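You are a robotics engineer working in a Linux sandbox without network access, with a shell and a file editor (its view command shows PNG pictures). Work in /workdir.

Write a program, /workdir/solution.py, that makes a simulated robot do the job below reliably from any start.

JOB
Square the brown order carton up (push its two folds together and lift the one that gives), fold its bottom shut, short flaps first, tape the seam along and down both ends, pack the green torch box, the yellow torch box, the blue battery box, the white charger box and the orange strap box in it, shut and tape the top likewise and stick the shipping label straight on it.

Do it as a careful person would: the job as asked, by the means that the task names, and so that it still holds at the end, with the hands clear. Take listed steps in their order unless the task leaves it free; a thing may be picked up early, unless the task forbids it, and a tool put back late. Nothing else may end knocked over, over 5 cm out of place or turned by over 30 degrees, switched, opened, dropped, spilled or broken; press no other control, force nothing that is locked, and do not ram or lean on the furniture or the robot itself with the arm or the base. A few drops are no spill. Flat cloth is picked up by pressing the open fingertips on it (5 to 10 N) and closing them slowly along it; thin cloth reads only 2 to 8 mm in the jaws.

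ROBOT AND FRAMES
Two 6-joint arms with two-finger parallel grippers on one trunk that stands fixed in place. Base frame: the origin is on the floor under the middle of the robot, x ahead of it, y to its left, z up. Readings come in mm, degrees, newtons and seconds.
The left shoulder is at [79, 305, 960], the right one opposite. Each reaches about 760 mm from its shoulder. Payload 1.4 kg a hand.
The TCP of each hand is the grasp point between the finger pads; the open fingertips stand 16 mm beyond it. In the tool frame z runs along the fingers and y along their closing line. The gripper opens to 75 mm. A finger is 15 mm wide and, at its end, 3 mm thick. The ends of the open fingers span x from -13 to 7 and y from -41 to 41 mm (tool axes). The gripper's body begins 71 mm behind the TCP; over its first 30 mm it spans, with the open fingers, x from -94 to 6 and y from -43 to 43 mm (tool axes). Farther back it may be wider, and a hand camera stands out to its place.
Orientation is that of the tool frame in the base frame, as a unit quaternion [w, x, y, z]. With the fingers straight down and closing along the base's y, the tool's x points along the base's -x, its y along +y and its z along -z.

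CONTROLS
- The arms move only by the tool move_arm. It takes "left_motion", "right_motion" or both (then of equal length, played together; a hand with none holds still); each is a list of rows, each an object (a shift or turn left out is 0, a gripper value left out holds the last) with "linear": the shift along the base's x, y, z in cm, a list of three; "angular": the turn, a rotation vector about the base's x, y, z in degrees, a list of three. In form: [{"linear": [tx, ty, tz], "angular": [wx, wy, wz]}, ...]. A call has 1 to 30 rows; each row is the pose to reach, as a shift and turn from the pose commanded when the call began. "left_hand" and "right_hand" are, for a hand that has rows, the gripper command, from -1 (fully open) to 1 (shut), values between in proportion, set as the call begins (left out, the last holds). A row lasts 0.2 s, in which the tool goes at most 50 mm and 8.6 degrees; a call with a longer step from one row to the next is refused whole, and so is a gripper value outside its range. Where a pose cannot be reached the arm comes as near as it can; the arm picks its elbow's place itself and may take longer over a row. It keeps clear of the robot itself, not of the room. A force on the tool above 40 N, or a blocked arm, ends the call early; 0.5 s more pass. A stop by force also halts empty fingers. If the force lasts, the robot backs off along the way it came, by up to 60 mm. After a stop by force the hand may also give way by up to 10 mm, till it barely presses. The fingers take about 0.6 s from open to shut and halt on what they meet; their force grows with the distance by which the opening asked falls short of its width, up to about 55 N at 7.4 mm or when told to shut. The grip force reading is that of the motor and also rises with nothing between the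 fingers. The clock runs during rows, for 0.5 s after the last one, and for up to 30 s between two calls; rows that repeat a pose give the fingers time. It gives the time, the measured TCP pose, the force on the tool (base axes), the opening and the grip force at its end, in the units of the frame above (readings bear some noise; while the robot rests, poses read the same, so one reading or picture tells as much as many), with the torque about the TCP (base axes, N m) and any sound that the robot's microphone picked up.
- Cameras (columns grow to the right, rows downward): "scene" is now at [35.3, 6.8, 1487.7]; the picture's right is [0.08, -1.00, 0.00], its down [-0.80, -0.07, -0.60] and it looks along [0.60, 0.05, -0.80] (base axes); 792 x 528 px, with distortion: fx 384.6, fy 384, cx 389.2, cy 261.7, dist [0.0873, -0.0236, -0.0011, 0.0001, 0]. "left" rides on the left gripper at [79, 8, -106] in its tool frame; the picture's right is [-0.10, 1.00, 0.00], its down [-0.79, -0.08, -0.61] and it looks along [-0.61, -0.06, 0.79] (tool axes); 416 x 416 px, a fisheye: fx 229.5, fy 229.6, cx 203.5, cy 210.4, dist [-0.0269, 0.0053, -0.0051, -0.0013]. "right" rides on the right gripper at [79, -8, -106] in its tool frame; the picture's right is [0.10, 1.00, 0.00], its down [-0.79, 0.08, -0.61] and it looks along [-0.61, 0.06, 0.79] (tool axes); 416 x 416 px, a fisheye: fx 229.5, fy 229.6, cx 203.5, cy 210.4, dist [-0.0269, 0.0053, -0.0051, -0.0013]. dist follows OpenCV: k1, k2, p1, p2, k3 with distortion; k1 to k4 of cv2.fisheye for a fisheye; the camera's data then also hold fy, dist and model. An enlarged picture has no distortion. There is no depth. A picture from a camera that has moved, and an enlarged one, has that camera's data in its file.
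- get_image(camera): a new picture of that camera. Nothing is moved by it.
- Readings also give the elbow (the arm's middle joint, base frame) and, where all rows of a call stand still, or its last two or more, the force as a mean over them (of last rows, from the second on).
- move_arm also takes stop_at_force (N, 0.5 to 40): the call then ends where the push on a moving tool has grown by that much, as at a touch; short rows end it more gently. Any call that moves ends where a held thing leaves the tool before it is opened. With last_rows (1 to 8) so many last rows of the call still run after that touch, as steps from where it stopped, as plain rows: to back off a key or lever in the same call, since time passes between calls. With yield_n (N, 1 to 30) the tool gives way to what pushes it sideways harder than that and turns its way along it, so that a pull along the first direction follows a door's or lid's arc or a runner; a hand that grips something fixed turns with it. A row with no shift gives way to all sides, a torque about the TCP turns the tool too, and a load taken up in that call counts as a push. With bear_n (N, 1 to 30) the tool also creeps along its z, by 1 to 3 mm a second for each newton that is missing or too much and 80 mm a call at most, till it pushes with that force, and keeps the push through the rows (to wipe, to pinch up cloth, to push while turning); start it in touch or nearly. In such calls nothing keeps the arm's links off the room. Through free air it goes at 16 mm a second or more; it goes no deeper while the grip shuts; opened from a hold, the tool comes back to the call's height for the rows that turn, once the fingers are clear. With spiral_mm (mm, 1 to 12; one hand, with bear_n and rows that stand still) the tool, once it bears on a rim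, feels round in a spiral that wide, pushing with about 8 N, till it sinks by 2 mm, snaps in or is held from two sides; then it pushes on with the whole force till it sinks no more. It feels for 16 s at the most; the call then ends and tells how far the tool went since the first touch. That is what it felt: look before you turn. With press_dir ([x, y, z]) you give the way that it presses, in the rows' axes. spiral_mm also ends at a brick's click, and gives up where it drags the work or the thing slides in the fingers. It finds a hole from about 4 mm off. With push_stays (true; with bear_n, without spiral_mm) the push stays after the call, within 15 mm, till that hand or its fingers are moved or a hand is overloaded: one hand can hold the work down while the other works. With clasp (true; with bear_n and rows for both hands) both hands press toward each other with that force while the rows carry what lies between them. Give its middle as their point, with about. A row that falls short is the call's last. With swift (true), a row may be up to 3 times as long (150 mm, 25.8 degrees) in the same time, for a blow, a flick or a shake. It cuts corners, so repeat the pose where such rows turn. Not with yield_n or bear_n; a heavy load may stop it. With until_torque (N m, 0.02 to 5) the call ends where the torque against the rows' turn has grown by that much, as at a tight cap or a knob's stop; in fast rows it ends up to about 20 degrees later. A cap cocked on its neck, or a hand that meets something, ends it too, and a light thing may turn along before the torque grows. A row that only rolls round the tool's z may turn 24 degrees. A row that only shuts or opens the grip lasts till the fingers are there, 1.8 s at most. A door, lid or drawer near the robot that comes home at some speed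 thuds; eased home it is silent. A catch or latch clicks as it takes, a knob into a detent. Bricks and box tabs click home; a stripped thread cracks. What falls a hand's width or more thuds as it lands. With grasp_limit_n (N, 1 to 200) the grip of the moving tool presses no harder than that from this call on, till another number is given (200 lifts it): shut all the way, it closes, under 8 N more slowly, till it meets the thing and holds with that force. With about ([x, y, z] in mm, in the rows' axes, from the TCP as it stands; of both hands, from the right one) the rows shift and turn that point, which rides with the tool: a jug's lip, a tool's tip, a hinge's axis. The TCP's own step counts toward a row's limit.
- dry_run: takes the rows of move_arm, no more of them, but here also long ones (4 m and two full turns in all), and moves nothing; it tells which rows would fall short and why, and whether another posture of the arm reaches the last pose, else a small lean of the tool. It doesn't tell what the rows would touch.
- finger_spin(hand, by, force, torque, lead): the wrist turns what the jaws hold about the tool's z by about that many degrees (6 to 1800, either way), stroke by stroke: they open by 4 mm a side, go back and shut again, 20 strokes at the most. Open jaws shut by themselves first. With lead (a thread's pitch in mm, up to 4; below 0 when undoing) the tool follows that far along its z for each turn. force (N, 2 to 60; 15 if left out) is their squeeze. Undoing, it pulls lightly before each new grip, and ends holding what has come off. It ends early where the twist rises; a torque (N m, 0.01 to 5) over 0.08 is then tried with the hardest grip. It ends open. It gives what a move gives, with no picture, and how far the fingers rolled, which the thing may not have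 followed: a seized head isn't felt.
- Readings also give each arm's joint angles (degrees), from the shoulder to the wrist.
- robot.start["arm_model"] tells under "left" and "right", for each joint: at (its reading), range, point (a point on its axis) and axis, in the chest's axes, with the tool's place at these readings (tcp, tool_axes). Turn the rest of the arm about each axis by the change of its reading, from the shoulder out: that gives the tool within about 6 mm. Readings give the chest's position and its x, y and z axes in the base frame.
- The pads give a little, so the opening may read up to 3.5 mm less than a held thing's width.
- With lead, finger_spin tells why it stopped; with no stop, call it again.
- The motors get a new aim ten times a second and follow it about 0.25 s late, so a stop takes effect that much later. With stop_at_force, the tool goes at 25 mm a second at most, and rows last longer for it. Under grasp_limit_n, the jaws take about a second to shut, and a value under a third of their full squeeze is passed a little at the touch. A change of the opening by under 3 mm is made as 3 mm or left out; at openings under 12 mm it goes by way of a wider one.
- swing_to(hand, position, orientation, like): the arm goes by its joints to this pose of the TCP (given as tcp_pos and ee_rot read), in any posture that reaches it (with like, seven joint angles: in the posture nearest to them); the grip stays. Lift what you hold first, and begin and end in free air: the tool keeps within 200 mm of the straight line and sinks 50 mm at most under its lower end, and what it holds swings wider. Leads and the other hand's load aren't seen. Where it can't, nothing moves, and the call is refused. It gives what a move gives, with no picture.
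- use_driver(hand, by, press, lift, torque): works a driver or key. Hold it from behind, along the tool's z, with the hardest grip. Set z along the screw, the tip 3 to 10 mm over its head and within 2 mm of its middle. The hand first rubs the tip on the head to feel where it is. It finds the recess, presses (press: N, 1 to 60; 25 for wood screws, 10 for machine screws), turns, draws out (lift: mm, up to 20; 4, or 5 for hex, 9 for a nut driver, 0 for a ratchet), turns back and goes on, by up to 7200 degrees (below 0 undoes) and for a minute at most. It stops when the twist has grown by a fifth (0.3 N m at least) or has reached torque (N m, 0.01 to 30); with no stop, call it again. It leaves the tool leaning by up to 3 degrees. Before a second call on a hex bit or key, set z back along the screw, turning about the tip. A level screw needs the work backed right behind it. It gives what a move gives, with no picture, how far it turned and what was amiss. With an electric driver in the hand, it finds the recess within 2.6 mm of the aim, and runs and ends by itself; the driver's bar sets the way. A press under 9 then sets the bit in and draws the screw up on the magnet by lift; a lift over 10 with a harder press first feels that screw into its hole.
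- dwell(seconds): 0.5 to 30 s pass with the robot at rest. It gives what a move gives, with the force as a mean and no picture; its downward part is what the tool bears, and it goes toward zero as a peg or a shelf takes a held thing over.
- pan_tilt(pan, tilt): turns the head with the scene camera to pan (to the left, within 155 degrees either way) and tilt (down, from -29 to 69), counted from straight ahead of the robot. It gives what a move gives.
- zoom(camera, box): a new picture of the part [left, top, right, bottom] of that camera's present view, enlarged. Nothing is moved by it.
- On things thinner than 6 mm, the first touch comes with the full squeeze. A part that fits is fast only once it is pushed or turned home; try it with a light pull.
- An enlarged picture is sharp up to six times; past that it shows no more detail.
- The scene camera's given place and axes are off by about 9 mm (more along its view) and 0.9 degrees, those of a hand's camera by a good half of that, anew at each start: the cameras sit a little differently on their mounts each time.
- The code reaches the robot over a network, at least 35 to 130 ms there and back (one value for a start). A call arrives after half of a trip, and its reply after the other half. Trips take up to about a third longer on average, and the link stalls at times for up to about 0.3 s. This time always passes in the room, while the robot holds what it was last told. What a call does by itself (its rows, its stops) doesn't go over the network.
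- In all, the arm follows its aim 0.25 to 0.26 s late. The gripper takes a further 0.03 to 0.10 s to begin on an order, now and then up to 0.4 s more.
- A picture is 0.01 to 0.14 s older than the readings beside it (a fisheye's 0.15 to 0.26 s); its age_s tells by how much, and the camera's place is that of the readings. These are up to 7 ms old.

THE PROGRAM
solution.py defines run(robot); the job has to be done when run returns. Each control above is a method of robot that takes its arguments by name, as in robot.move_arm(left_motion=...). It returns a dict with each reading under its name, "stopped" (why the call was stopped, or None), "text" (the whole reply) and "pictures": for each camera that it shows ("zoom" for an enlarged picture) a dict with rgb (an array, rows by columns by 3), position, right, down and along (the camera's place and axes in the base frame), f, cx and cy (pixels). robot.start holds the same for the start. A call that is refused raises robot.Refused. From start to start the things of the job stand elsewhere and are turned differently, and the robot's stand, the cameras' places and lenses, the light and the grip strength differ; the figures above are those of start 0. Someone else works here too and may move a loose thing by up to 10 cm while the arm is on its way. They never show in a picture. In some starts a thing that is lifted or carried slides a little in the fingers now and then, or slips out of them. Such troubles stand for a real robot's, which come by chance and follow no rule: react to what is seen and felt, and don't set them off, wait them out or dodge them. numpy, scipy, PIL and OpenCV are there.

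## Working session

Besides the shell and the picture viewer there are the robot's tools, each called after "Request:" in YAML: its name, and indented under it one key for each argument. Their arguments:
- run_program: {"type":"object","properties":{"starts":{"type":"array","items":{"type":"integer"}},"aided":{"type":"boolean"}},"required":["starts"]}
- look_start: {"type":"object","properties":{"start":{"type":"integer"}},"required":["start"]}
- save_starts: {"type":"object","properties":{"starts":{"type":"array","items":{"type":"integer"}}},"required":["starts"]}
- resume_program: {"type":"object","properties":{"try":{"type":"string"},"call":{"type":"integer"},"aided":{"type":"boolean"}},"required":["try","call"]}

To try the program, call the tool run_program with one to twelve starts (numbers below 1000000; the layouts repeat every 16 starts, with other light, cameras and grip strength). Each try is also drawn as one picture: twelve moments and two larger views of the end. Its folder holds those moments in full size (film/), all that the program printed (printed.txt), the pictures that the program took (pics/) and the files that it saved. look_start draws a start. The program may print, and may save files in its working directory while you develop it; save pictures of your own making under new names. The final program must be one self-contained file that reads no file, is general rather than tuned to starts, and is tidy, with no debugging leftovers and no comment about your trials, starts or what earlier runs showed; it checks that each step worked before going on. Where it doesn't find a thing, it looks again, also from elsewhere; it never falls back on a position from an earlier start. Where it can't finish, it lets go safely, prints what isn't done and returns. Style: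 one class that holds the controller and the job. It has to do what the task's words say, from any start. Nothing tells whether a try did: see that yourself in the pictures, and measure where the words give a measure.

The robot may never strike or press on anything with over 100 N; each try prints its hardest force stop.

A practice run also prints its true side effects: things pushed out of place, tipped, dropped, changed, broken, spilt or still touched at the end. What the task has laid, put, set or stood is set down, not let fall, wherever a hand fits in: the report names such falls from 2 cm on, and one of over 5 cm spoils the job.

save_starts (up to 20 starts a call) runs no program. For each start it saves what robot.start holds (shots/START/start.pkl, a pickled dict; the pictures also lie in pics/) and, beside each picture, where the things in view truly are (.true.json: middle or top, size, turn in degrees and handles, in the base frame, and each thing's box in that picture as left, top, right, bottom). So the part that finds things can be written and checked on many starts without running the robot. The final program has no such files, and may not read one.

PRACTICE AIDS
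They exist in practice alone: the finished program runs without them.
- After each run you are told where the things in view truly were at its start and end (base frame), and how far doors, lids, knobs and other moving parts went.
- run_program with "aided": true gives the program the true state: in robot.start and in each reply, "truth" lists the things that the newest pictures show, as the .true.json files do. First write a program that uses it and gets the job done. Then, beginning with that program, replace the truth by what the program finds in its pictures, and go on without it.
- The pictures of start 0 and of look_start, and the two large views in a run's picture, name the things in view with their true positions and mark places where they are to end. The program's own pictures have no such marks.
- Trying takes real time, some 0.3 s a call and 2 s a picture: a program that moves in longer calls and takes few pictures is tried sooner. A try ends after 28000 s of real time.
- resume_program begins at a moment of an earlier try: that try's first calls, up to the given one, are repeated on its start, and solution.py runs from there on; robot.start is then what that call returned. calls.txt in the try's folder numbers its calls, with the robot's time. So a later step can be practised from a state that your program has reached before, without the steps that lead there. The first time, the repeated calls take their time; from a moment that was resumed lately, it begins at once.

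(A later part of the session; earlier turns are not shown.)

Request:
run_program:
  starts: [6]
  aided: true

```text
start 6: the program ran to its end; ended at 4 s after 10 calls; force stops 0; side effects: none; picture: runs/002_start6/film.png
truly, at the start (base frame, mm): green torch box middle [328.0, 423.0, 776.0], turned 72.0 degrees; brown order carton inside top [362.0, 75.0, 833.0], turned -77.0 degrees; yellow torch box middle [413.0, 395.0, 776.0], turned 72.0 degrees; blue battery box middle [474.0, 321.0, 759.0], turned 72.0 degrees; white charger box middle [506.0, 420.0, 765.0], turned 72.0 degrees; orange strap box middle [556.0, 349.0, 760.0], turned 72.0 degrees; shipping label middle [517.0, -468.0, 823.0], turned -93.0 degrees; packing tools board middle [456.0, -395.0, 744.0], turned -93.0 degrees; red tape gun middle [458.0, -309.0, 777.0], turned -3.0 degrees; label feeder middle [543.0, -469.0, 785.0], turned -93.0 degrees; brown order carton left bottom flap middle [307.0, 99.0, 749.0], turned to 0.0 degrees (shut 90.0, open 0.0); order board middle [442.0, 386.0, 744.0], turned 72.0 degrees; brown order carton left wall middle [395.0, 119.0, 749.0], turned to 2.0 degrees (shut 90.0, open 0.0); brown order carton back bottom flap middle [352.0, -112.0, 752.0], turned to 0.0 degrees (shut 90.0, open 0.0); brown order carton front bottom flap middle [312.0, 63.0, 742.0], turned to 0.0 degrees (shut 90.0, open 0.0); brown order carton left top flap middle [483.0, 139.0, 749.0], turned to 0.0 degrees (shut 90.0, open 0.0)
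truly, at the end (base frame, mm): brown order carton middle [403.0, 85.0, 742.0], turned -77.0 degrees; green torch box middle [328.0, 423.0, 776.0], turned 72.0 degrees; brown order carton inside top [362.0, 75.0, 833.0], turned -77.0 degrees; yellow torch box middle [413.0, 395.0, 776.0], turned 72.0 degrees; blue battery box middle [474.0, 321.0, 759.0], turned 72.0 degrees; white charger box middle [506.0, 420.0, 765.0], turned 72.0 degrees; orange strap box middle [556.0, 349.0, 760.0], turned 72.0 degrees; shipping label middle [517.0, -468.0, 823.0], turned -93.0 degrees; order board middle [442.0, 386.0, 744.0], turned 72.0 degrees; packing tools board middle [456.0, -395.0, 744.0], turned -93.0 degrees; red tape gun middle [458.0, -309.0, 777.0], turned -3.0 degrees; label feeder middle [543.0, -469.0, 785.0], turned -93.0 degrees
truly, parts that move: brown order carton left bottom flap turns from 90 (shut) to 0 (open) degrees: 0 at the start, 0 to 0 on the way, 0 at the end; brown order carton left wall turns from 90 (shut) to 0 (open) degrees: 2 at the start, 2 to 2 on the way, 2 at the end; brown order carton back bottom flap turns from 90 (shut) to 0 (open) degrees: 0 at the start, 0 to 0 on the way, 0 at the end; brown order carton front bottom flap turns from 90 (shut) to 0 (open) degrees: 0 at the start, 0 to 0 on the way, 0 at the end; brown order carton left top flap turns from 90 (shut) to 0 (open) degrees: 0 at the start, 0 to 0 on the way, 0 at the end
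": [748.0, 804.0]}, {"name": "brown order carton inside", "top": [362.0, 75.0, 833.0], "size": [238.0, 168.0], "yaw": -77.0}, {"name": "yellow torch box", "centre": [413.0, 395.0, 776.0], "size": [172.0, 56.0, 56.0], "yaw": 72.0, "tilt": 0, "foot_top_z": [748.0, 804.0]}, {"name": "blue battery box", "centre": [474.0, 321.0, 759.0], "size": [72.0, 40.0, 22.0], "yaw": 72.0, "tilt": 0, "foot_top_z": [748.0, 770.0]}, {"name": "white charger box", "centre": [506.0, 420.0, 765.0], "size": [70.0, 40.0, 34.0], "yaw": 72.0, "tilt": 0, "foot_top_z": [748.0, 782.0]}, {"name": "orange strap box", "centre": [556.0, 349.0, 760.0], "size": [66.0, 36.0, 24.0], "yaw": 72.0, "tilt": 0, "foot_top_z": [748.0, 772.0]}, {"name": "shipping label", "centre": [517.0, -468.0, 823.0], "size": [76.0, 114.0, 0.0], "yaw": -93.0, "tilt": 0, "foot_top_z": [822.0, 824.0]}, {"name": "order board", "centre": [442.0, 386.0, 744.0], "size": [210.0, 320.0, 8.0], "yaw": 72.0, "tilt": 0, "foot_top_z": [740.0, 748.0]}, {"name": "packing tools board", "centre": [456.0, -395.0, 744.0], "size": [270.0, 340.0, 8.0], "yaw": -93.0, "tilt": 0, "foot_top_z": [740.0, 748.0]}, {"name": "red tape gun", "centre": [458.0, -309.0, 777.0], "size": [307.0, 125.0, 58.0], "yaw": -3.0, "tilt": 0, "foot_top_z": [748.0, 806.0], "handles": [[364.0, -322.0, 777.0]]}, {"name": "label feeder", "centre": [543.0, -469.0, 785.0], "size": [120.0, 118.0, 75.0], "yaw": -93.0, "tilt": 0, "foot_top_z": [748.0, 823.0]}]
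{'position': array([  25.1,    1.9, 1476.7]), 'right': array([ 0.0267, -0.9996,  0.    ]), 'down': array([-0.878 , -0.0234, -0.4781]), 'along': array([ 0.4779,  0.0127, -0.8783]), 'f': 1959.7, 'cx': -351.9, 'cy': 444.0, 'age_s': 0.034, 'rgb': (524, 792, 3)}
{'position': array([  25.1,    1.9, 1476.7]), 'right': array([ 0.0267, -0.9996,  0.    ]), 'down': array([-0.878 , -0.0234, -0.4781]), 'along': array([ 0.4779,  0.0127, -0.8783]), 'f': 1956.2, 'cx': -379.7, 'cy': 277.4, 'age_s': 0.024, 'rgb': (524, 792, 3)}
{'position': array([  25.1,    1.9, 1476.7]), 'right': array([ 0.0267, -0.9996,  0.    ]), 'down': array([-0.878 , -0.0234, -0.4781]), 'along': array([ 0.4779,  0.0127, -0.8783]), 'f': 1979.2, 'cx': -740.8, 'cy': 549.7, 'age_s': 0.037, 'rgb': (524, 792, 3)}
{'position': array([  25.1,    1.9, 1476.7]), 'right': array([ 0.0267, -0.9996,  0.    ]), 'down': array([-0.878 , -0.0234, -0.4781]), 'along': array([ 0.4779,  0.0127, -0.8783]), 'f': 996.4, 'cx': 381.8, 'cy': 262.1, 'age_s': 0.04, 'rgb': (524, 792, 3)}
```

```bash
cd /workdir; ls -R runs/002_start6; cat runs/002_start6/calls.txt; grep -v '^\[{' runs/002_start6/printed.txt | cut -c1-400 | head -60
```

```text
runs/002_start6:
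calls.txt
film
film.png
pics
printed.txt
solution.py

runs/002_start6/film:
00_0s.png
01_0s.png
02_0s.png
03_3s.png
04_3s.png
05_3s.png
06_3s.png
07_3s.png
08_3s.png
09_4s.png
10_4s.png
11_4s.png

runs/002_start6/pics:
000_left.json
000_left.png
000_right.json
000_right.png
000_scene.json
000_scene.png
002_scene.json
002_scene.png
003_zoom.json
003_zoom.png
004_zoom.json
004_zoom.png
005_zoom.json
005_zoom.png
006_zoom.json
006_zoom.png
007_zoom.json
007_zoom.png
008_zoom.json
008_zoom.png
009_zoom.json
009_zoom.png
010_zoom.json
010_zoom.png
1 3.0 s move_arm
2 3.2 s get_image
3 3.3 s zoom
4 3.4 s zoom
5 3.4 s zoom
6 3.5 s zoom
7 3.6 s zoom
8 3.7 s zoom
9 3.8 s zoom
10 3.8 s zoom
clock: 3.0
left_tcp_pos: [213.2, 471.3, 1035.3]
left_ee_rot: [-0.001, -0.001, 1.0, 0.007]
left_ft_force: [0.0, -0.1, -1.2]
left_moment: [0.06, 0.03, 0.0]
left_grip_width: 74.9
left_gripper_force: 0.0
left_joint angles: [-40.6, -1.7, 0.0, 93.6, 87.7, 90.7, -40.5]
left_elbow: [69.2, 308.1, 1224.1]
left hand out of reach, approached as far as the arm can: row 12 (row 12: joint 4 at its end (1 is at the shoulder); short by 19.0 mm and 0.0 degrees)
right_tcp_pos: [218.1, -495.7, 1034.5]
right_ee_rot: [-0.004, 0.0, 1.0, -0.005]
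right_ft_force: [-2.3, 2.6, -1.8]
right_moment: [0.0, 0.01, -0.04]
right_grip_width: 74.9
right_gripper_force: 0.1
right_joint angles: [-43.7, 3.0, 0.0, 89.2, 87.7, 90.7, -43.7]
right_elbow: [84.0, -323.1, 1224.1]
right hand out of reach, approached as far as the arm can: row 12 (row 12: joint 4 at its end (1 is at the shoulder); short by 6.0 mm and 0.0 degrees)
left joints allow a turn about the tool's z of: [40.0, -140.0]
right joints allow a turn about the tool's z of: [170.0, -70.0]
chest position: [-0.1, 0.1, 960.1]
chest axes: [[1.0, 0.0, 0.0], [0.0, 1.0, 0.0], [0.0, 0.0, 1.0]]
head pan, tilt: [1.5, 61.4]
dict_keys(['stopped', 'text', 'clock', 'left_tcp_pos', 'left_ee_rot', 'left_ft_force', 'left_moment', 'left_grip_width', 'left_gripper_force', 'left_joint angles', 'left_elbow', 'left hand out of reach, approached as far as the arm can', 'right_tcp_pos', 'right_ee_rot', 'right_ft_force', 'right_moment', 'right_grip_width', 'right_gripper_force', 'right_joint angles', 'right_elbow', 'right hand out
taken
{'position': array([  25.1,    1.9, 1476.7]), 'right': array([ 0.0267, -0.9996,  0.    ]), 'down': array([-0.878 , -0.0234, -0.4781]), 'along': array([ 0.4779,  0.0127, -0.8783]), 'f': 1959.7, 'cx': -351.9, 'cy': 444.0, 'age_s': 0.034, 'rgb': (524, 792, 3)}
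{'position': array([  25.1,    1.9, 1476.7]), 'right': array([ 0.0267, -0.9996,  0.    ]), 'down': array([-0.878 , -0.0234, -0.4781]), 'along': array([ 0.4779,  0.0127, -0.8783]), 'f': 1956.2, 'cx': -379.7, 'cy': 277.4, 'age_s': 0.024, 'rgb': (524, 792, 3)}
{'position': array([  25.1,    1.9, 1476.7]), 'right': array([ 0.0267, -0.9996,  0.    ]), 'down': array([-0.878 , -0.0234, -0.4781]), 'along': array([ 0.4779,  0.0127, -0.8783]), 'f': 1979.2, 'cx': -740.8, 'cy': 549.7, 'age_s': 0.037, 'rgb': (524, 792, 3)}
{'position': array([  25.1,    1.9, 1476.7]), 'right': array([ 0.0267, -0.9996,  0.    ]), 'down': array([-0.878 , -0.0234, -0.4781]), 'along': array([ 0.4779,  0.0127, -0.8783]), 'f': 996.4, 'cx': 381.8, 'cy': 262.1, 'age_s': 0.04, 'rgb': (524, 792, 3)}
```

```bash
cd /workdir; python3 -c "
import cv2,numpy as np
P='runs/002_start6/pics/'
def L(i): return cv2.resize(cv2.imread(P+'%03d_zoom.png'%i),(700,560))
cv2.imwrite('tmp/a.png',np.vstack([np.hstack([L(3),L(4)]),np.hstack([L(5),L(6)])]))
def L(i): return cv2.imread(P+'%03d_zoom.png'%i)
cv2.imwrite('tmp/b.png',np.vstack([np.hstack([L(7),L(8)]),np.hstack([L(9),L(10)])]))
"
```

```text
(no output)
```

View /workdir/tmp/a.png

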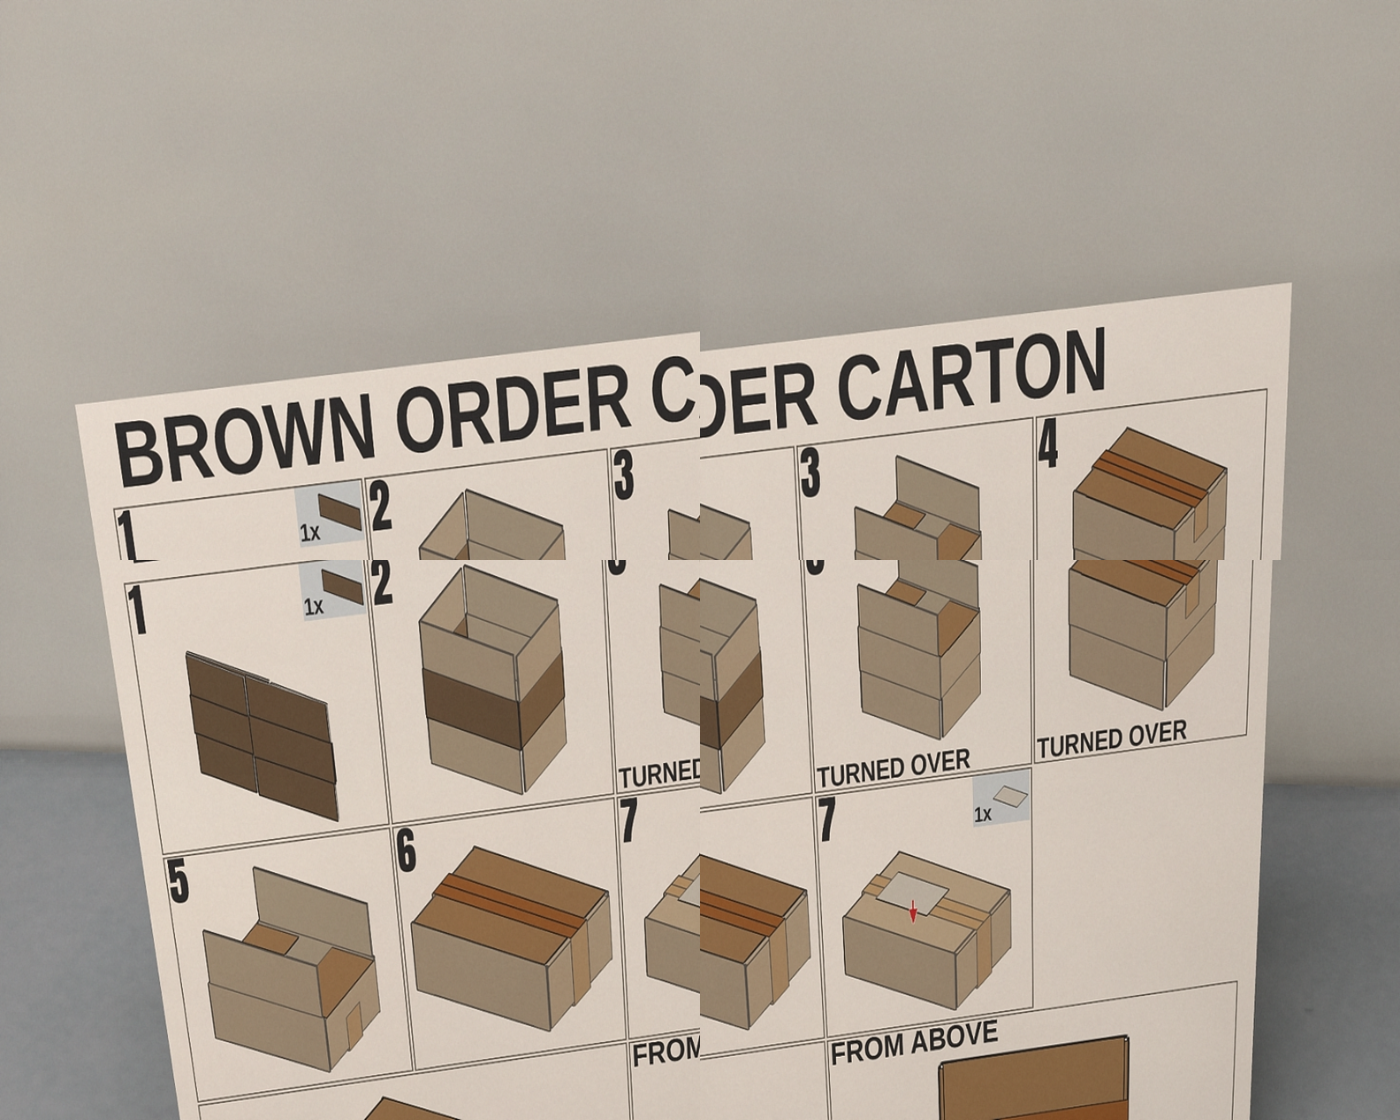

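View /workdir/tmp/b.png

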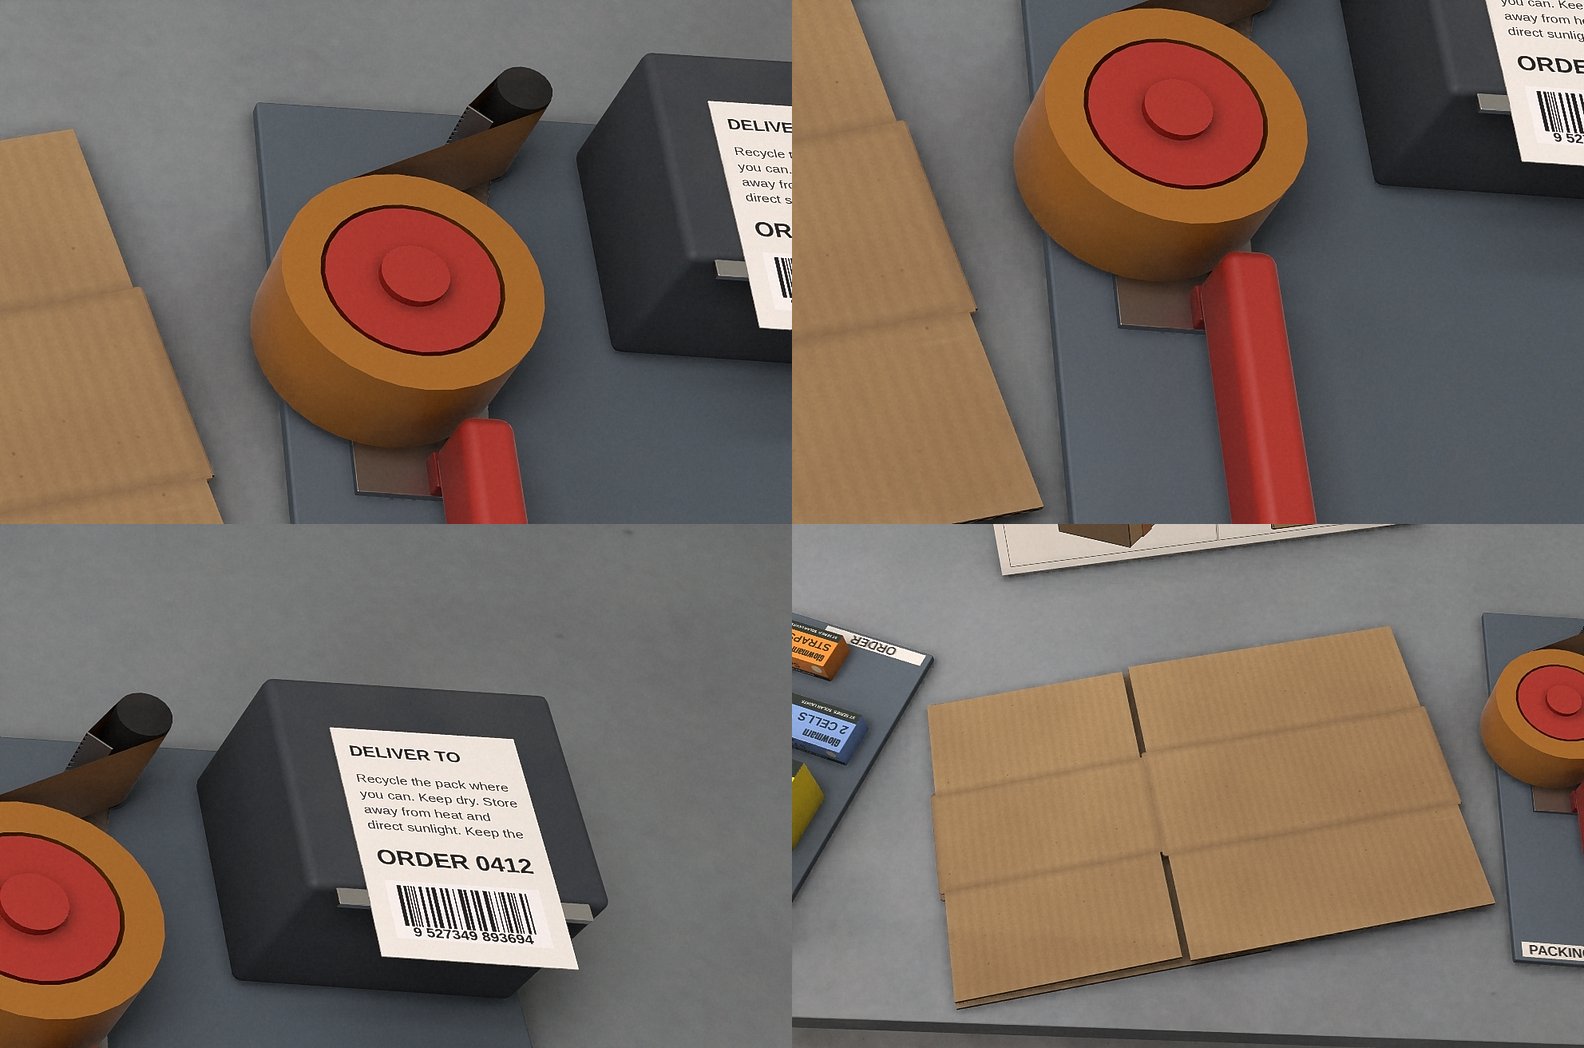

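View /workdir/runs/002_start6/film.png

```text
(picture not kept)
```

```bash
cd /workdir; python3 -c "
import json,pickle,cv2
print(cv2.imread('runs/002_start6/film/11_4s.png').shape)
al={}
for i in range(16):
    th={}
    for c in ['scene','left','right']:
        for t in json.load(open(f'shots/{i}/pics/000_{c}.true.json'))['things']: th[t['name']]=t
    for n,t in th.items(): al.setdefault(n,(i,t))
    ins=th['brown order carton inside']; lab=th.get('shipping label',{}); g=th.get('red tape gun',{}); gr=th['green torch box']; o=th['orange strap box']
    print(i,'ins',ins['top'][:2],ins['yaw'],'lab',lab.get('centre'),lab.get('yaw'),'gun',g.get('centre'),g.get('yaw'),'green',gr['centre'][:2],gr['yaw'],'or',o['centre'][:2])
for n,(i,t) in al.items():
    t.pop('box',0)
    if 'box' not in n: print(i,t)
"
```

```text
(400, 640, 3)
0 ins [474.0, 135.0] -100.0 lab [631.0, -421.0, 823.0] -92.0 gun None None green [663.0, 458.0] -79.0 or [427.0, 412.0]
1 ins [349.0, 174.0] -83.0 lab [542.0, -360.0, 823.0] -85.0 gun None None green [487.0, 437.0] 117.0 or [702.0, 545.0]
2 ins [408.0, 226.0] -80.0 lab [568.0, -322.0, 823.0] -95.0 gun [515.0, -161.0, 777.0] -5.0 green [382.0, 493.0] 100.0 or [618.0, 536.0]
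3 ins [487.0, 130.0] -90.0 lab [625.0, -410.0, 823.0] -90.0 gun None None green [641.0, 411.0] -104.0 or [409.0, 469.0]
4 ins [467.0, 75.0] -86.0 lab [552.0, -481.0, 823.0] -97.0 gun [504.0, -319.0, 777.0] -7.0 green [758.0, 442.0] -66.0 or [540.0, 344.0]
5 ins [400.0, 117.0] -71.0 lab [575.0, -410.0, 823.0] -90.0 gun None None green [596.0, 436.0] -94.0 or [357.0, 453.0]
6 ins [362.0, 75.0] -77.0 lab [517.0, -468.0, 823.0] -93.0 gun [458.0, -309.0, 777.0] -3.0 green [328.0, 423.0] 72.0 or [556.0, 349.0]
7 ins [394.0, 126.0] -81.0 lab [559.0, -421.0, 823.0] -95.0 gun [507.0, -260.0, 777.0] -5.0 green [536.0, 411.0] 97.0 or [775.0, 440.0]
8 ins [377.0, 236.0] -95.0 lab [470.0, -363.0, 823.0] -90.0 gun [403.0, -208.0, 777.0] 0.0 green [645.0, 503.0] -95.0 or [405.0, 525.0]
9 ins [357.0, 124.0] -87.0 lab [488.0, -412.0, 823.0] -83.0 gun None None green [551.0, 375.0] -128.0 or [363.0, 524.0]
10 ins [461.0, 220.0] -78.0 lab [631.0, -324.0, 823.0] -91.0 gun [568.0, -167.0, 777.0] -1.0 green [430.0, 571.0] 71.0 or [657.0, 493.0]
11 ins [474.0, 174.0] -91.0 lab [563.0, -381.0, 823.0] -96.0 gun [512.0, -220.0, 777.0] -6.0 green [569.0, 613.0] 5.0 or [589.0, 373.0]
12 ins [372.0, 85.0] -101.0 lab [529.0, -464.0, 823.0] -92.0 gun None None green [554.0, 423.0] -79.0 or [319.0, 375.0]
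13 ins [452.0, 130.0] -95.0 lab [628.0, -420.0, 823.0] -91.0 gun None None green [682.0, 429.0] -109.0 or [456.0, 508.0]
14 ins [337.0, 103.0] -89.0 lab [549.0, -468.0, 823.0] -81.0 gun None None green [580.0, 355.0] -90.0 or [340.0, 357.0]
15 ins [295.0, 182.0] -98.0 lab [493.0, -369.0, 823.0] -87.0 gun None None green [603.0, 442.0] -92.0 or [363.0, 450.0]
0 {'name': 'brown order carton inside', 'top': [474.0, 135.0, 833.0], 'size': [238.0, 168.0], 'yaw': -100.0}
0 {'name': 'shipping label', 'centre': [631.0, -421.0, 823.0], 'size': [76.0, 114.0, 0.0], 'yaw': -92.0, 'tilt': 0, 'foot_top_z': [822.0, 824.0]}
0 {'name': 'brown order carton back bottom flap', 'centre': [393.0, -33.0, 752.0], 'handles': [[349.0, -67.0, 752.0]], 'moves': 'turns', 'axis': [-0.17, -0.99, 0.0], 'pivot': [438.0, -41.0, 752.0], 'now': 0.0, 'shut_open': [90.0, 0.0]}
0 {'name': 'brown order carton back wall', 'centre': [485.0, -49.0, 752.0], 'moves': 'turns', 'axis': [-0.99, 0.17, 0.0], 'pivot': [464.0, -172.0, 750.0], 'now': 178.0, 'shut_open': [90.0, 0.0]}
0 {'name': 'brown order carton front bottom flap', 'centre': [423.0, 144.0, 742.0], 'handles': [[393.0, 191.0, 742.0]], 'moves': 'turns', 'axis': [0.17, 0.99, 0.0], 'pivot': [468.0, 136.0, 742.0], 'now': 0.0, 'shut_open': [90.0, 0.0]}
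0 {'name': 'order board', 'centre': [545.0, 435.0, 744.0], 'size': [210.0, 320.0, 8.0], 'yaw': -79.0, 'tilt': 0, 'foot_top_z': [740.0, 748.0]}
0 {'name': 'brown order carton left bottom flap', 'centre': [433.0, 178.0, 749.0], 'handles': [[391.0, 156.0, 750.0]], 'moves': 'turns', 'axis': [-0.17, -0.98, 0.03], 'pivot': [478.0, 170.0, 749.0], 'now': 0.0, 'shut_open': [90.0, 0.0]}
0 {'name': 'brown order carton left wall', 'centre': [522.0, 163.0, 749.0], 'moves': 'turns', 'axis': [-0.99, 0.17, 0.0], 'pivot': [506.0, 74.0, 750.0], 'now': 2.0, 'shut_open': [90.0, 0.0]}
0 {'name': 'brown order carton back top flap', 'centre': [578.0, -65.0, 752.0], 'handles': [[614.0, -71.0, 752.0]], 'moves': 'turns', 'axis': [0.17, 0.99, 0.0], 'pivot': [533.0, -57.0, 752.0], 'now': 0.0, 'shut_open': [90.0, 0.0]}
0 {'name': 'brown order carton front top flap', 'centre': [608.0, 112.0, 742.0], 'handles': [[645.0, 106.0, 742.0]], 'moves': 'turns', 'axis': [-0.17, -0.99, 0.0], 'pivot': [563.0, 120.0, 742.0], 'now': 0.0, 'shut_open': [90.0, 0.0]}
0 {'name': 'brown order carton left top flap', 'centre': [610.0, 148.0, 749.0], 'handles': [[647.0, 141.0, 749.0]], 'moves': 'turns', 'axis': [0.17, 0.98, -0.03], 'pivot': [565.0, 155.0, 749.0], 'now': 0.0, 'shut_open': [90.0, 0.0]}
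1 {'name': 'brown order carton', 'centre': [391.0, 179.0, 742.0], 'size': [250.0, 96.0, 4.0], 'yaw': -83.0, 'tilt': 0, 'foot_top_z': [740.0, 743.0]}
2 {'name': 'red tape gun', 'centre': [515.0, -161.0, 777.0], 'size': [307.0, 125.0, 58.0], 'yaw': -5.0, 'tilt': 0, 'foot_top_z': [748.0, 806.0], 'handles': [[420.0, -171.0, 777.0]]}
3 {'name': 'brown order carton right bottom flap', 'centre': [440.0, -85.0, 745.0], 'handles': [[402.0, -56.0, 744.0]], 'moves': 'turns', 'axis': [0.0, 1.0, -0.03], 'pivot': [485.0, -85.0, 745.0], 'now': -0.0, 'shut_open': [90.0, 0.0]}
6 {'name': 'packing tools board', 'centre': [456.0, -395.0, 744.0], 'size': [270.0, 340.0, 8.0], 'yaw': -93.0, 'tilt': 0, 'foot_top_z': [740.0, 748.0]}
6 {'name': 'label feeder', 'centre': [543.0, -469.0, 785.0], 'size': [120.0, 118.0, 75.0], 'yaw': -93.0, 'tilt': 0, 'foot_top_z': [748.0, 823.0]}
```

```bash
cd /workdir; pip list 2>/dev/null | head -40; python3 -c "
import pickle,numpy as np
from scipy.spatial.transform import Rotation as R
np.set_printoptions(precision=2,suppress=True)
for s in (0,6,9):
  d=pickle.load(open(f'shots/{s}/start.pkl','rb'))
  for h in ('left','right'):
    m=d['arm_model'][h]
    P=np.array(m['point']);A=np.array(m['axis']);tcp=np.array(m['tcp']);T=np.array(m['tool_axes']).T
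    tgt=[0,0,0,0,0,90,0]
    for i in (0,1,3,4,5,6):
        r=R.from_rotvec(A[i]/np.linalg.norm(A[i])*np.radians(tgt[i]-m['at'][i])).as_matrix()
        c=P[i].copy()
        P[i+1:]=(P[i+1:]-c)@r.T+c; A[i+1:]=A[i+1:]@r.T; tcp=r@(tcp-c)+c; T=r@T
    print(s,h,[list(np.round(p,1)) for p in P.tolist()].__repr__().replace('np.float64',''),A.round(2).tolist(),tcp,T.round(3).tolist())
  print({k:(d[k]['f'] if 0 else (d['pictures'][k]['f'],d['pictures'][k]['position'])) for k in ('scene','left')})
"
```

```text
0 left [[(60.0), (300.0), (-40.9)], [(79.9), (300.0), (0.0)], [(79.9), (300.0), (0.0)], [(80.0), (300.0), (264.0)], [(19.9), (300.0), (509.0)], [(-19.5), (300.0), (583.0)], [(20.0), (300.0), (618.3)]] [[0.0, 0.0, -1.0], [0.0, 1.0, 0.0], [0.0, 0.0, 0.0], [0.0, 1.0, -0.0], [0.0, 1.0, -0.0], [-1.0, 0.0, -0.0], [0.0, -0.0, -1.0]] [ 63.96 300.03 749.36] [[1.0, 0.0, -0.0], [-0.0, 1.0, 0.0], [0.0, -0.0, 1.0]]
0 right [[(60.0), (-300.0), (-40.9)], [(80.0), (-299.9), (0.0)], [(80.0), (-299.9), (0.0)], [(79.9), (-300.0), (264.0)], [(20.0), (-300.0), (509.1)], [(-19.5), (-300.0), (583.0)], [(20.0), (-300.0), (618.4)]] [[0.0, 0.0, 1.0], [0.0, 1.0, 0.0], [0.0, 0.0, 0.0], [0.0, 1.0, -0.0], [0.0, 1.0, -0.0], [1.0, -0.0, 0.0], [-0.0, -0.0, 1.0]] [  63.96 -300.    749.38] [[1.0, 0.0, -0.0], [-0.0, 1.0, -0.0], [0.0, 0.0, 1.0]]
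{'scene': (384.6, array([  35.3,    6.8, 1487.7])), 'left': (229.5, array([ 250.8,  397.4, 1081.9]))}
6 left [[(60.0), (300.0), (-40.9)], [(80.0), (300.0), (0.0)], [(80.0), (300.0), (0.0)], [(80.0), (300.0), (264.0)], [(19.9), (300.0), (509.0)], [(-19.6), (300.0), (583.0)], [(19.9), (300.0), (618.3)]] [[0.0, 0.0, -1.0], [0.0, 1.0, 0.0], [0.0, 0.0, 0.0], [0.0, 1.0, 0.0], [0.0, 1.0, -0.0], [-1.0, 0.0, -0.0], [0.0, 0.0, -1.0]] [ 63.91 299.96 749.27] [[1.0, 0.0, -0.0], [-0.0, 1.0, -0.0], [0.0, -0.0, 1.0]]
6 right [[(60.0), (-300.0), (-40.9)], [(80.0), (-300.0), (0.0)], [(80.0), (-300.0), (0.0)], [(80.0), (-299.9), (264.0)], [(20.0), (-300.0), (509.0)], [(-19.6), (-299.9), (582.9)], [(19.9), (-300.0), (618.3)]] [[0.0, 0.0, 1.0], [0.0, 1.0, 0.0], [0.0, 0.0, 0.0], [0.0, 1.0, -0.0], [0.0, 1.0, -0.0], [1.0, -0.0, 0.0], [-0.0, 0.0, 1.0]] [  63.95 -300.    749.22] [[1.0, -0.0, -0.0], [-0.0, 1.0, 0.0], [0.0, -0.0, 1.0]]
{'scene': (327.7, array([  25.1,    1.9, 1476.7])), 'left': (229.5, array([ 187.2,  299.4, 1108.4]))}
9 left [[(60.0), (300.0), (-40.9)], [(80.0), (299.9), (0.0)], [(80.0), (299.9), (0.0)], [(80.0), (300.0), (264.0)], [(20.0), (300.0), (509.0)], [(-19.6), (300.0), (583.1)], [(19.9), (300.0), (618.3)]] [[0.0, 0.0, -1.0], [-0.0, 1.0, 0.0], [0.0, 0.0, 0.0], [-0.0, 1.0, 0.0], [-0.0, 1.0, 0.0], [-1.0, -0.0, 0.0], [-0.0, 0.0, -1.0]] [ 64.   300.02 749.37] [[1.0, 0.0, 0.0], [-0.0, 1.0, -0.0], [-0.0, 0.0, 1.0]]
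9 right [[(60.0), (-300.0), (-40.9)], [(80.0), (-300.0), (-0.0)], [(80.0), (-300.0), (-0.0)], [(80.0), (-300.0), (264.0)], [(20.0), (-300.0), (509.1)], [(-19.5), (-300.0), (583.1)], [(20.0), (-300.0), (618.4)]] [[0.0, 0.0, 1.0], [0.0, 1.0, 0.0], [0.0, 0.0, 0.0], [0.0, 1.0, -0.0], [0.0, 1.0, 0.0], [1.0, -0.0, -0.0], [0.0, 0.0, 1.0]] [  63.99 -300.07  749.4 ] [[1.0, -0.0, 0.0], [0.0, 1.0, 0.0], [-0.0, -0.0, 1.0]]
{'scene': (384.8, array([  28.1,    5.1, 1479.7])), 'left': (229.5, array([ 247.4,  373.2, 1082.4]))}
```

```bash
cd /workdir; mkdir -p dev; cat > dev/kin.py <<'EOF'
import numpy as np, cv2, pickle, base64, json
from scipy.spatial.transform import Rotation
np.set_printoptions(precision=1, suppress=True, linewidth=200)
TABLE = 740.0
X, Y, Z = np.eye(3)
SIDE = {'left': 1.0, 'right': -1.0}
LOW = np.array([-148.0, -88.0, 2.0, -88.0, 2.0, -118.0])
HIGH = np.array([173.0, 118.0, 175.0, 88.0, 178.0, 118.0])
WRIST_TO_TCP = np.array([44.0, 0.0, 166.3])

def vec(*a): return np.array(a, float)
def unit(v): return np.asarray(v, float) / np.linalg.norm(v)
def rot(axis, deg): return Rotation.from_rotvec(unit(axis) * np.radians(deg)).as_matrix()
def rotvec(R): return np.degrees(Rotation.from_matrix(R).as_rotvec())
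def from_rotvec(v): return Rotation.from_rotvec(np.radians(v)).as_matrix()
def frame(z, x):
    z = unit(z); x = unit(np.asarray(x, float) - z * np.dot(x, z))
    return np.column_stack([x, np.cross(z, x), z])
def pose(p, R=np.eye(3)):
    T = np.eye(4); T[:3, :3] = R; T[:3, 3] = p
    return T
def inv(T): return pose(-T[:3, :3].T @ T[:3, 3], T[:3, :3].T)
def apply(T, p): return np.asarray(p, float) @ T[:3, :3].T + T[:3, 3]
def shifted(T, d): return pose(T[:3, 3] + d, T[:3, :3])
def blend(A, B, t):
    return pose(A[:3, 3] + t * (B[:3, 3] - A[:3, 3]), from_rotvec(t * rotvec(B[:3, :3] @ A[:3, :3].T)) @ A[:3, :3])
def gap(A, B):
    return np.linalg.norm(A[:3, 3] - B[:3, 3]), np.linalg.norm(rotvec(B[:3, :3] @ A[:3, :3].T))

def chain(hand, q):
    s = -SIDE[hand]
    R = rot(Z, s * q[0]); p = vec(60, 300 * SIDE[hand], 960) + R @ vec(20, 0, 0); pts = [p]
    for a, link in zip(q[1:4], (vec(0, 0, 264), vec(-60, 0, 245), vec(0, 0, 74))):
        R = R @ rot(Y, a); p = p + R @ link; pts.append(p)
    R = R @ rot(X, s * (q[4] - 90)) @ rot(Z, s * q[5])
    return pts, pose(p + R @ WRIST_TO_TCP, R)
def fk(hand, q): return chain(hand, q)[1]
def ik(hand, T):
    """joint angles and the least distance (deg) from a joint's end; negative where out of reach"""
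    s = -SIDE[hand]; R = T[:3, :3]
    w = T[:3, 3] - R @ WRIST_TO_TCP - vec(60, 300 * SIDE[hand], 960)
    yaw = np.arctan2(w[1], w[0]); c, n = np.cos(yaw), np.sin(yaw)
    M = np.array([[c, n, 0], [-n, c, 0], [0, 0, 1]]) @ R
    side = -np.arcsin(np.clip(M[1, 2], -1, 1)); pitch = np.arctan2(M[0, 2], M[2, 2])
    if pitch < -1.2: pitch += 2 * np.pi
    roll = np.arctan2(M[1, 0], M[1, 1])
    r, h = np.hypot(w[0], w[1]) - 20 - 74 * np.sin(pitch), w[2] - 74 * np.cos(pitch)
    a, b, off = 264.0, np.hypot(60, 245), np.arctan2(60, 245)
    d = np.hypot(r, h); cb = (d * d - a * a - b * b) / (2 * a * b)
    bend = np.arccos(np.clip(cb, -1, 1))
    q2 = np.arctan2(r, h) - np.arctan2(b * np.sin(bend), a + b * np.cos(bend))
    q3 = bend + off
    q = np.degrees([s * yaw, q2, q3, pitch - q2 - q3, np.pi / 2 + s * side, s * roll])
    return q, min((q - LOW).min(), (HIGH - q).min(), (a + b - d) * 0.7)

def project(cam, P):
    d = np.asarray(P, float) - cam['position']
    x, y, z = d @ cam['right'], d @ cam['down'], d @ cam['along']
    k = cam.get('dist')
    if cam.get('model') == 'fisheye':
        r = np.hypot(x, y) + 1e-9; t = np.arctan2(r, z); t2 = t * t
        s = t * (1 + t2 * (k[0] + t2 * (k[1] + t2 * (k[2] + t2 * k[3])))) / r
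        x, y = x * s, y * s
    else:
        x, y = x / z, y / z
        if k is not None:
            r2 = x * x + y * y; s = 1 + r2 * (k[0] + r2 * (k[1] + r2 * k[4]))
            x, y = x * s + 2 * k[2] * x * y + k[3] * (r2 + 2 * x * x), y * s + k[2] * (r2 + 2 * y * y) + 2 * k[3] * x * y
    return np.stack([cam['cx'] + cam['f'] * x, cam['cy'] + cam.get('fy', cam['f']) * y], -1)
def rays(cam, uv):
    uv = np.asarray(uv, float)
    xd, yd = (uv[..., 0] - cam['cx']) / cam['f'], (uv[..., 1] - cam['cy']) / cam.get('fy', cam['f'])
    k = cam.get('dist'); x, y, z = xd, yd, np.ones_like(xd)
    if cam.get('model') == 'fisheye':
        r = np.hypot(xd, yd) + 1e-9; t = r
        for _ in range(8):
            t2 = t * t; t = r / (1 + t2 * (k[0] + t2 * (k[1] + t2 * (k[2] + t2 * k[3]))))
        x, y, z = xd / r * np.sin(t), yd / r * np.sin(t), np.cos(t)
    elif k is not None:
        for _ in range(8):
            r2 = x * x + y * y; s = 1 + r2 * (k[0] + r2 * (k[1] + r2 * k[4]))
            x, y = (xd - 2 * k[2] * x * y - k[3] * (r2 + 2 * x * x)) / s, (yd - k[2] * (r2 + 2 * y * y) - 2 * k[3] * x * y) / s
    d = x[..., None] * cam['right'] + y[..., None] * cam['down'] + z[..., None] * cam['along']
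    return d / np.linalg.norm(d, axis=-1, keepdims=True)
def on_plane(cam, uv, z):
    d = rays(cam, uv)
    return cam['position'] + d * ((z - cam['position'][2]) / d[..., 2])[..., None]
EOF
cat > dev/ctl.py <<'EOF'
HANDS = ('left', 'right')
class Ctl:
    def __init__(self, robot, state=None):
        self.robot = robot; self.calls = 0; self.truth = {}; self.verbose = True
        self.now = dict(robot.start)
        self.aim = {}
        if state:
            self.__dict__.update(pickle.loads(base64.b64decode(state)))
        else:
            self.note(robot.start)
            self.aim = {h: self.tool(h) for h in HANDS}
    def save(self, tag=''):
        d = {k: v for k, v in self.__dict__.items() if k != 'robot'}
        d['now'] = {k: v for k, v in self.now.items() if k not in ('pictures',)}
        pickle.dump(d, open('state_%d.pkl' % self.calls, 'wb')); print('== STATE', self.calls, tag)
    def note(self, r):
        self.now.update({k: v for k, v in r.items() if k != 'pictures'})
        for t in r.get('truth') or []: self.truth[t['name'].replace('brown order ', '')] = dict(t, call=self.calls)
    def call(self, name, **k):
        self.calls += 1
        r = getattr(self.robot, name)(**k); self.note(r)
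        return r
    def tool(self, h):
        w, x, y, z = self.now[h + '_ee_rot']
        return pose(self.now[h + '_tcp_pos'], Rotation.from_quat([x, y, z, w]).as_matrix())
    def joints(self, h): return np.delete(np.array(self.now[h + '_joint angles'], float), 2)
    def force(self, h): return np.array(self.now[h + '_ft_force'], float)
    def width(self, h): return self.now[h + '_grip_width']
    def show(self, hands, tag=''):
        for h in hands:
            T, A = self.tool(h), self.aim[h]
            print('#%d %s %s p' % (self.calls, tag, h[0]), T[:3, 3], 'e', T[:3, 3] - A[:3, 3], 'er', rotvec(T[:3, :3] @ A[:3, :3].T), 'F', self.force(h), 'M', self.now[h + '_moment'],
                  'w', self.width(h), self.now[h + '_gripper_force'], 'q', self.joints(h).round().astype(int))
    def play(self, rows, grip=None, tag='', **opts):
        """rows: {hand: [poses]}"""
        n = len(next(iter(rows.values())))
        for i in range(0, n, 30):
            k = dict(opts)
            for h, ps in rows.items():
                A = self.aim[h]
                k[h + '_motion'] = [{'linear': ((T[:3, 3] - A[:3, 3]) / 10).tolist(), 'angular': rotvec(T[:3, :3] @ A[:3, :3].T).tolist()} for T in ps[i:i + 30]]
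                if grip and h in grip: k[h + '_hand'] = float(np.clip(1 - grip[h] / 37.5, -1, 1))
            r = self.call('move_arm', **k)
            short = [key for key in r if 'out of reach' in key]
            extra = [l for l in r['text'].split('\n') if not any(l.startswith(a) for a in ('clock', 'left_', 'right_', 'chest', 'head', 'left joints', 'right joints'))]
            if extra: print('   !', extra)
            if r['stopped'] or short:
                print('   STOPPED', r['stopped'])
                for h in rows: self.aim[h] = self.tool(h)
                self.show(rows, tag)
                return False
            for h, ps in rows.items(): self.aim[h] = ps[min(i + 30, n) - 1]
        if self.verbose: self.show(rows, tag)
        return True
    def go(self, left=None, right=None, step=40.0, turn=7.0, rest=1, **opts):
        ways = {h: (w if isinstance(w, list) else [w]) for h, w in (('left', left), ('right', right)) if w is not None}
        rows = {h: [] for h in ways}; at = {h: self.aim[h] for h in ways}
        for i in range(max(len(w) for w in ways.values())):
            to = {h: w[min(i, len(w) - 1)] for h, w in ways.items()}
            n = max(1, int(np.ceil(max(max(gap(at[h], to[h])[0] / step, gap(at[h], to[h])[1] / turn) for h in ways) - 1e-6)))
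            for h in ways: rows[h] += [blend(at[h], to[h], (j + 1) / n) for j in range(n)]
            at = to
        for h in ways:
            rows[h] += [rows[h][-1]] * rest
            m = min(ik(h, T)[1] for T in rows[h])
            if m < 1: print('   margin', h, m)
        return self.play(rows, **opts)
    def arc(self, h, T, start=None, step=35.0, turn=6.5):
        """poses along a straight line in joint space"""
        A = self.aim[h] if start is None else start
        a = ik(h, A)[0]; b = ik(h, T)[0] if np.ndim(T) == 2 else np.array(T, float)
        ps = [fk(h, a + (b - a) * t) for t in np.linspace(0, 1, 21)]
        n = max(1, int(np.ceil(20 * max(max(gap(p, q)[0] / step, gap(p, q)[1] / turn) for p, q in zip(ps, ps[1:])))))
        return [fk(h, a + (b - a) * (i + 1) / n) for i in range(n)]
    def grip(self, left=None, right=None, rest=4, **opts):
        g = {h: w for h, w in (('left', left), ('right', right)) if w is not None}
        return self.play({h: [self.aim[h]] * rest for h in g}, grip=g, **opts)
    def look(self, camera='scene'):
        p = self.call('get_image', camera=camera)['pictures'][camera]
        if camera == 'scene': self.head = {k: v for k, v in p.items() if k != 'rgb'}
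        print('#%d picture %s' % (self.calls, camera))
        return p
    def close_up(self, P, radius, tag=''):
        cam = self.head; u, v = project(cam, P); w = max(66, radius * cam['f'] / np.dot(np.array(P) - cam['position'], cam['along']))
        u = np.clip(u, w, 792 - w); v = np.clip(v, w * 2 / 3, 528 - w * 2 / 3)
        p = self.call('zoom', camera='scene', box=[int(u - w), int(v - w * 2 / 3), int(u + w), int(v + w * 2 / 3)])['pictures']['zoom']
        print('#%d zoom %s' % (self.calls, tag))
        return p
    def zoom(self, camera, box):
        p = self.call('zoom', camera=camera, box=box)['pictures']['zoom']; print('#%d zoom %s' % (self.calls, camera)); return p
    def tell(self, *words):
        for n, t in self.truth.items():
            if t['call'] == self.calls and any(w in n for w in words):
                print('     T', n, {k: v for k, v in t.items() if k not in ('name', 'call', 'moves', 'shut_open', 'box')})
    def angles(self):
        print('     A', ', '.join('%s %g' % (''.join(w[0] if w != 'back' else 'k' for w in n.split()[1:]), t['now']) for n, t in sorted(self.truth.items()) if t['call'] == self.calls and 'now' in t),
              [(t.get('centre', t.get('top')), t.get('yaw'), t.get('tilt'), t['size']) for n, t in self.truth.items() if t['call'] == self.calls and n in ('carton',)])
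EOF
cat > dev/mk.py <<'EOF'
import sys, base64, os
# usage: mk.py exp.py [state.pkl]
d=os.path.dirname(os.path.abspath(__file__))
src=''.join(open(os.path.join(d,f)).read()+'\n' for f in ('kin.py','ctl.py'))
if os.path.exists(d+'/common.py'): src+=open(d+'/common.py').read()+'\n'
st='None'
if len(sys.argv)>2: st=repr(base64.b64encode(open(sys.argv[2],'rb').read()).decode())
src+='STATE = '+st+'\n'+open(sys.argv[1]).read()
open('/workdir/solution.py','w').write(src)
compile(src,'s','exec')
EOF
cat > dev/sheet.py <<'EOF'
import sys,glob,cv2,numpy as np
# usage: sheet.py run [cols] [width] [ids...]
run=sorted(glob.glob('/workdir/runs/%s*'%sys.argv[1]))[-1] if sys.argv[1]!='last' else sorted(glob.glob('/workdir/runs/*'))[-1]
cols=int(sys.argv[2]) if len(sys.argv)>2 else 3; W=int(sys.argv[3]) if len(sys.argv)>3 else 500
fs=sorted(glob.glob(run+'/pics/*.png'),key=lambda f:int(f.split('/')[-1].split('_')[0]))
num=lambda f:int(f.split('/')[-1].split('_')[0])
if len(sys.argv)>4:
    keep=[]
    for a in sys.argv[4:]:
        if '-' in a: lo,hi=map(int,a.split('-')); keep+=[f for f in fs if lo<=num(f)<=hi]
        else: keep+=[f for f in fs if num(f)==int(a)]
    fs=keep
else: fs=[f for f in fs if num(f)>0]
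H=W*2//3; ims=[]
for f in fs:
    im=cv2.imread(f); s=min(W/im.shape[1],H/im.shape[0]); im=cv2.resize(im,None,fx=s,fy=s,interpolation=cv2.INTER_AREA)
    c=np.zeros((H,W,3),np.uint8); c[:im.shape[0],:im.shape[1]]=im[:H,:W]
    cv2.putText(c,f.split('/')[-1][:-4],(3,14),0,0.5,(0,255,255),1); ims.append(c)
while len(ims)%cols: ims.append(np.zeros((H,W,3),np.uint8))
cv2.imwrite('/workdir/tmp/s.png',np.vstack([np.hstack(ims[i:i+cols]) for i in range(0,len(ims),cols)]))
print(run,len(fs))
EOF
python3 -c "
import sys; sys.path.insert(0,'dev')
from kin import *
for s in (0,6,9):
  d=pickle.load(open(f'shots/{s}/start.pkl','rb'))
  for h in ('left','right'):
    q=np.delete(d[h+'_joint angles'],2); T=fk(h,q); print(T[:3,3],d[h+'_tcp_pos'],q,ik(h,T))
q=[20,30,60,-20,40,70]
for h in ('left','right'): print(ik(h,fk(h,q)))
"
cat > dev/e1.py <<'EOF'
def run(robot):
    c=Ctl(robot,STATE)
    DOWN=frame(-Z,-X)
    park={h:fk(h,[-45,0,88,80,90,-20]) for h in HANDS}
    c.go(left=c.arc('left',park['left']),right=c.arc('right',park['right']))
    c.look(); c.save('parked')
    g=c.truth['red tape gun']; print(g)
    G=pose(g['centre'],rot(Z,g['yaw']))
    # hand-camera views of the gun's head
    head=apply(G,[120,0,0])
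    for R,d in ((frame(rot(Y,-25)@-Z,-X),75),(rot(Z,70)@frame(-Z,-X),70),(rot(Z,-50)@frame(-Z,-X),70),(frame(rot(Y,12)@-Z,-X),70)):
        T=pose(head-R@vec(25,-8,d)+vec(0,0,15),R); print(ik('right',T))
        if ik('right',T)[1]<1: continue
        c.go(right=c.arc('right',shifted(T,vec(0,0,60)))+[T],rest=3)
        p=c.look('right'); u,v=project(p,head)
        c.zoom('right',[int(u-70),int(v-70),int(u+70),int(v+70)])
        c.go(right=shifted(T,vec(0,0,60)))
    c.go(right=c.arc('right',park['right']))
    c.close_up(head,60)
    c.close_up([740,-20,800],150)
EOF
python3 dev/mk.py dev/e1.py
```

```text
[329.5 389.2 974.9] [329.5, 389.3, 974.9] [-15.8  12.   92.5  75.8  90.1 -16.1] (array([-15.8,  12. ,  92.5,  75.8,  90.1, -16.1]), np.float64(12.20000000000006))
[273.1  -2.1 975.1] [273.1, -1.9, 975.4] [49.3 27.5 71.4 81.  90.2 49.1] (array([49.3, 27.5, 71.4, 81. , 90.2, 49.1]), np.float64(6.999999999999986))
[ 266.2  292.5 1002. ] [266.2, 292.1, 1002.0] [  1.9  -4.6 104.   80.6  90.3   2. ] (array([  1.9,  -4.6, 104. ,  80.6,  90.3,   2. ]), np.float64(7.400000000000006))
[ 305.1 -380.8  972.5] [304.8, -380.9, 972.5] [-15.4   6.3  99.7  74.2  90.4 -15.4] (array([-15.4,   6.3,  99.7,  74.2,  90.4, -15.4]), np.float64(13.800000000000011))
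[326.1 365.  975.4] [325.7, 365.5, 975.4] [-11.7  10.   94.8  75.5  90.2 -12. ] (array([-11.7,  10. ,  94.8,  75.5,  90.2, -12. ]), np.float64(12.500000000000043))
[272.6   3.  974.7] [272.5, 3.3, 974.7] [49.7 28.6 69.9 81.6 89.9 49.6] (array([49.7, 28.6, 69.9, 81.6, 89.9, 49.6]), np.float64(6.400000000000006))
(array([ 20.,  30.,  60., -20.,  40.,  70.]), np.float64(29.00676311859363))
(array([ 20.,  30.,  60., -20.,  40.,  70.]), np.float64(29.00676311859363))
```

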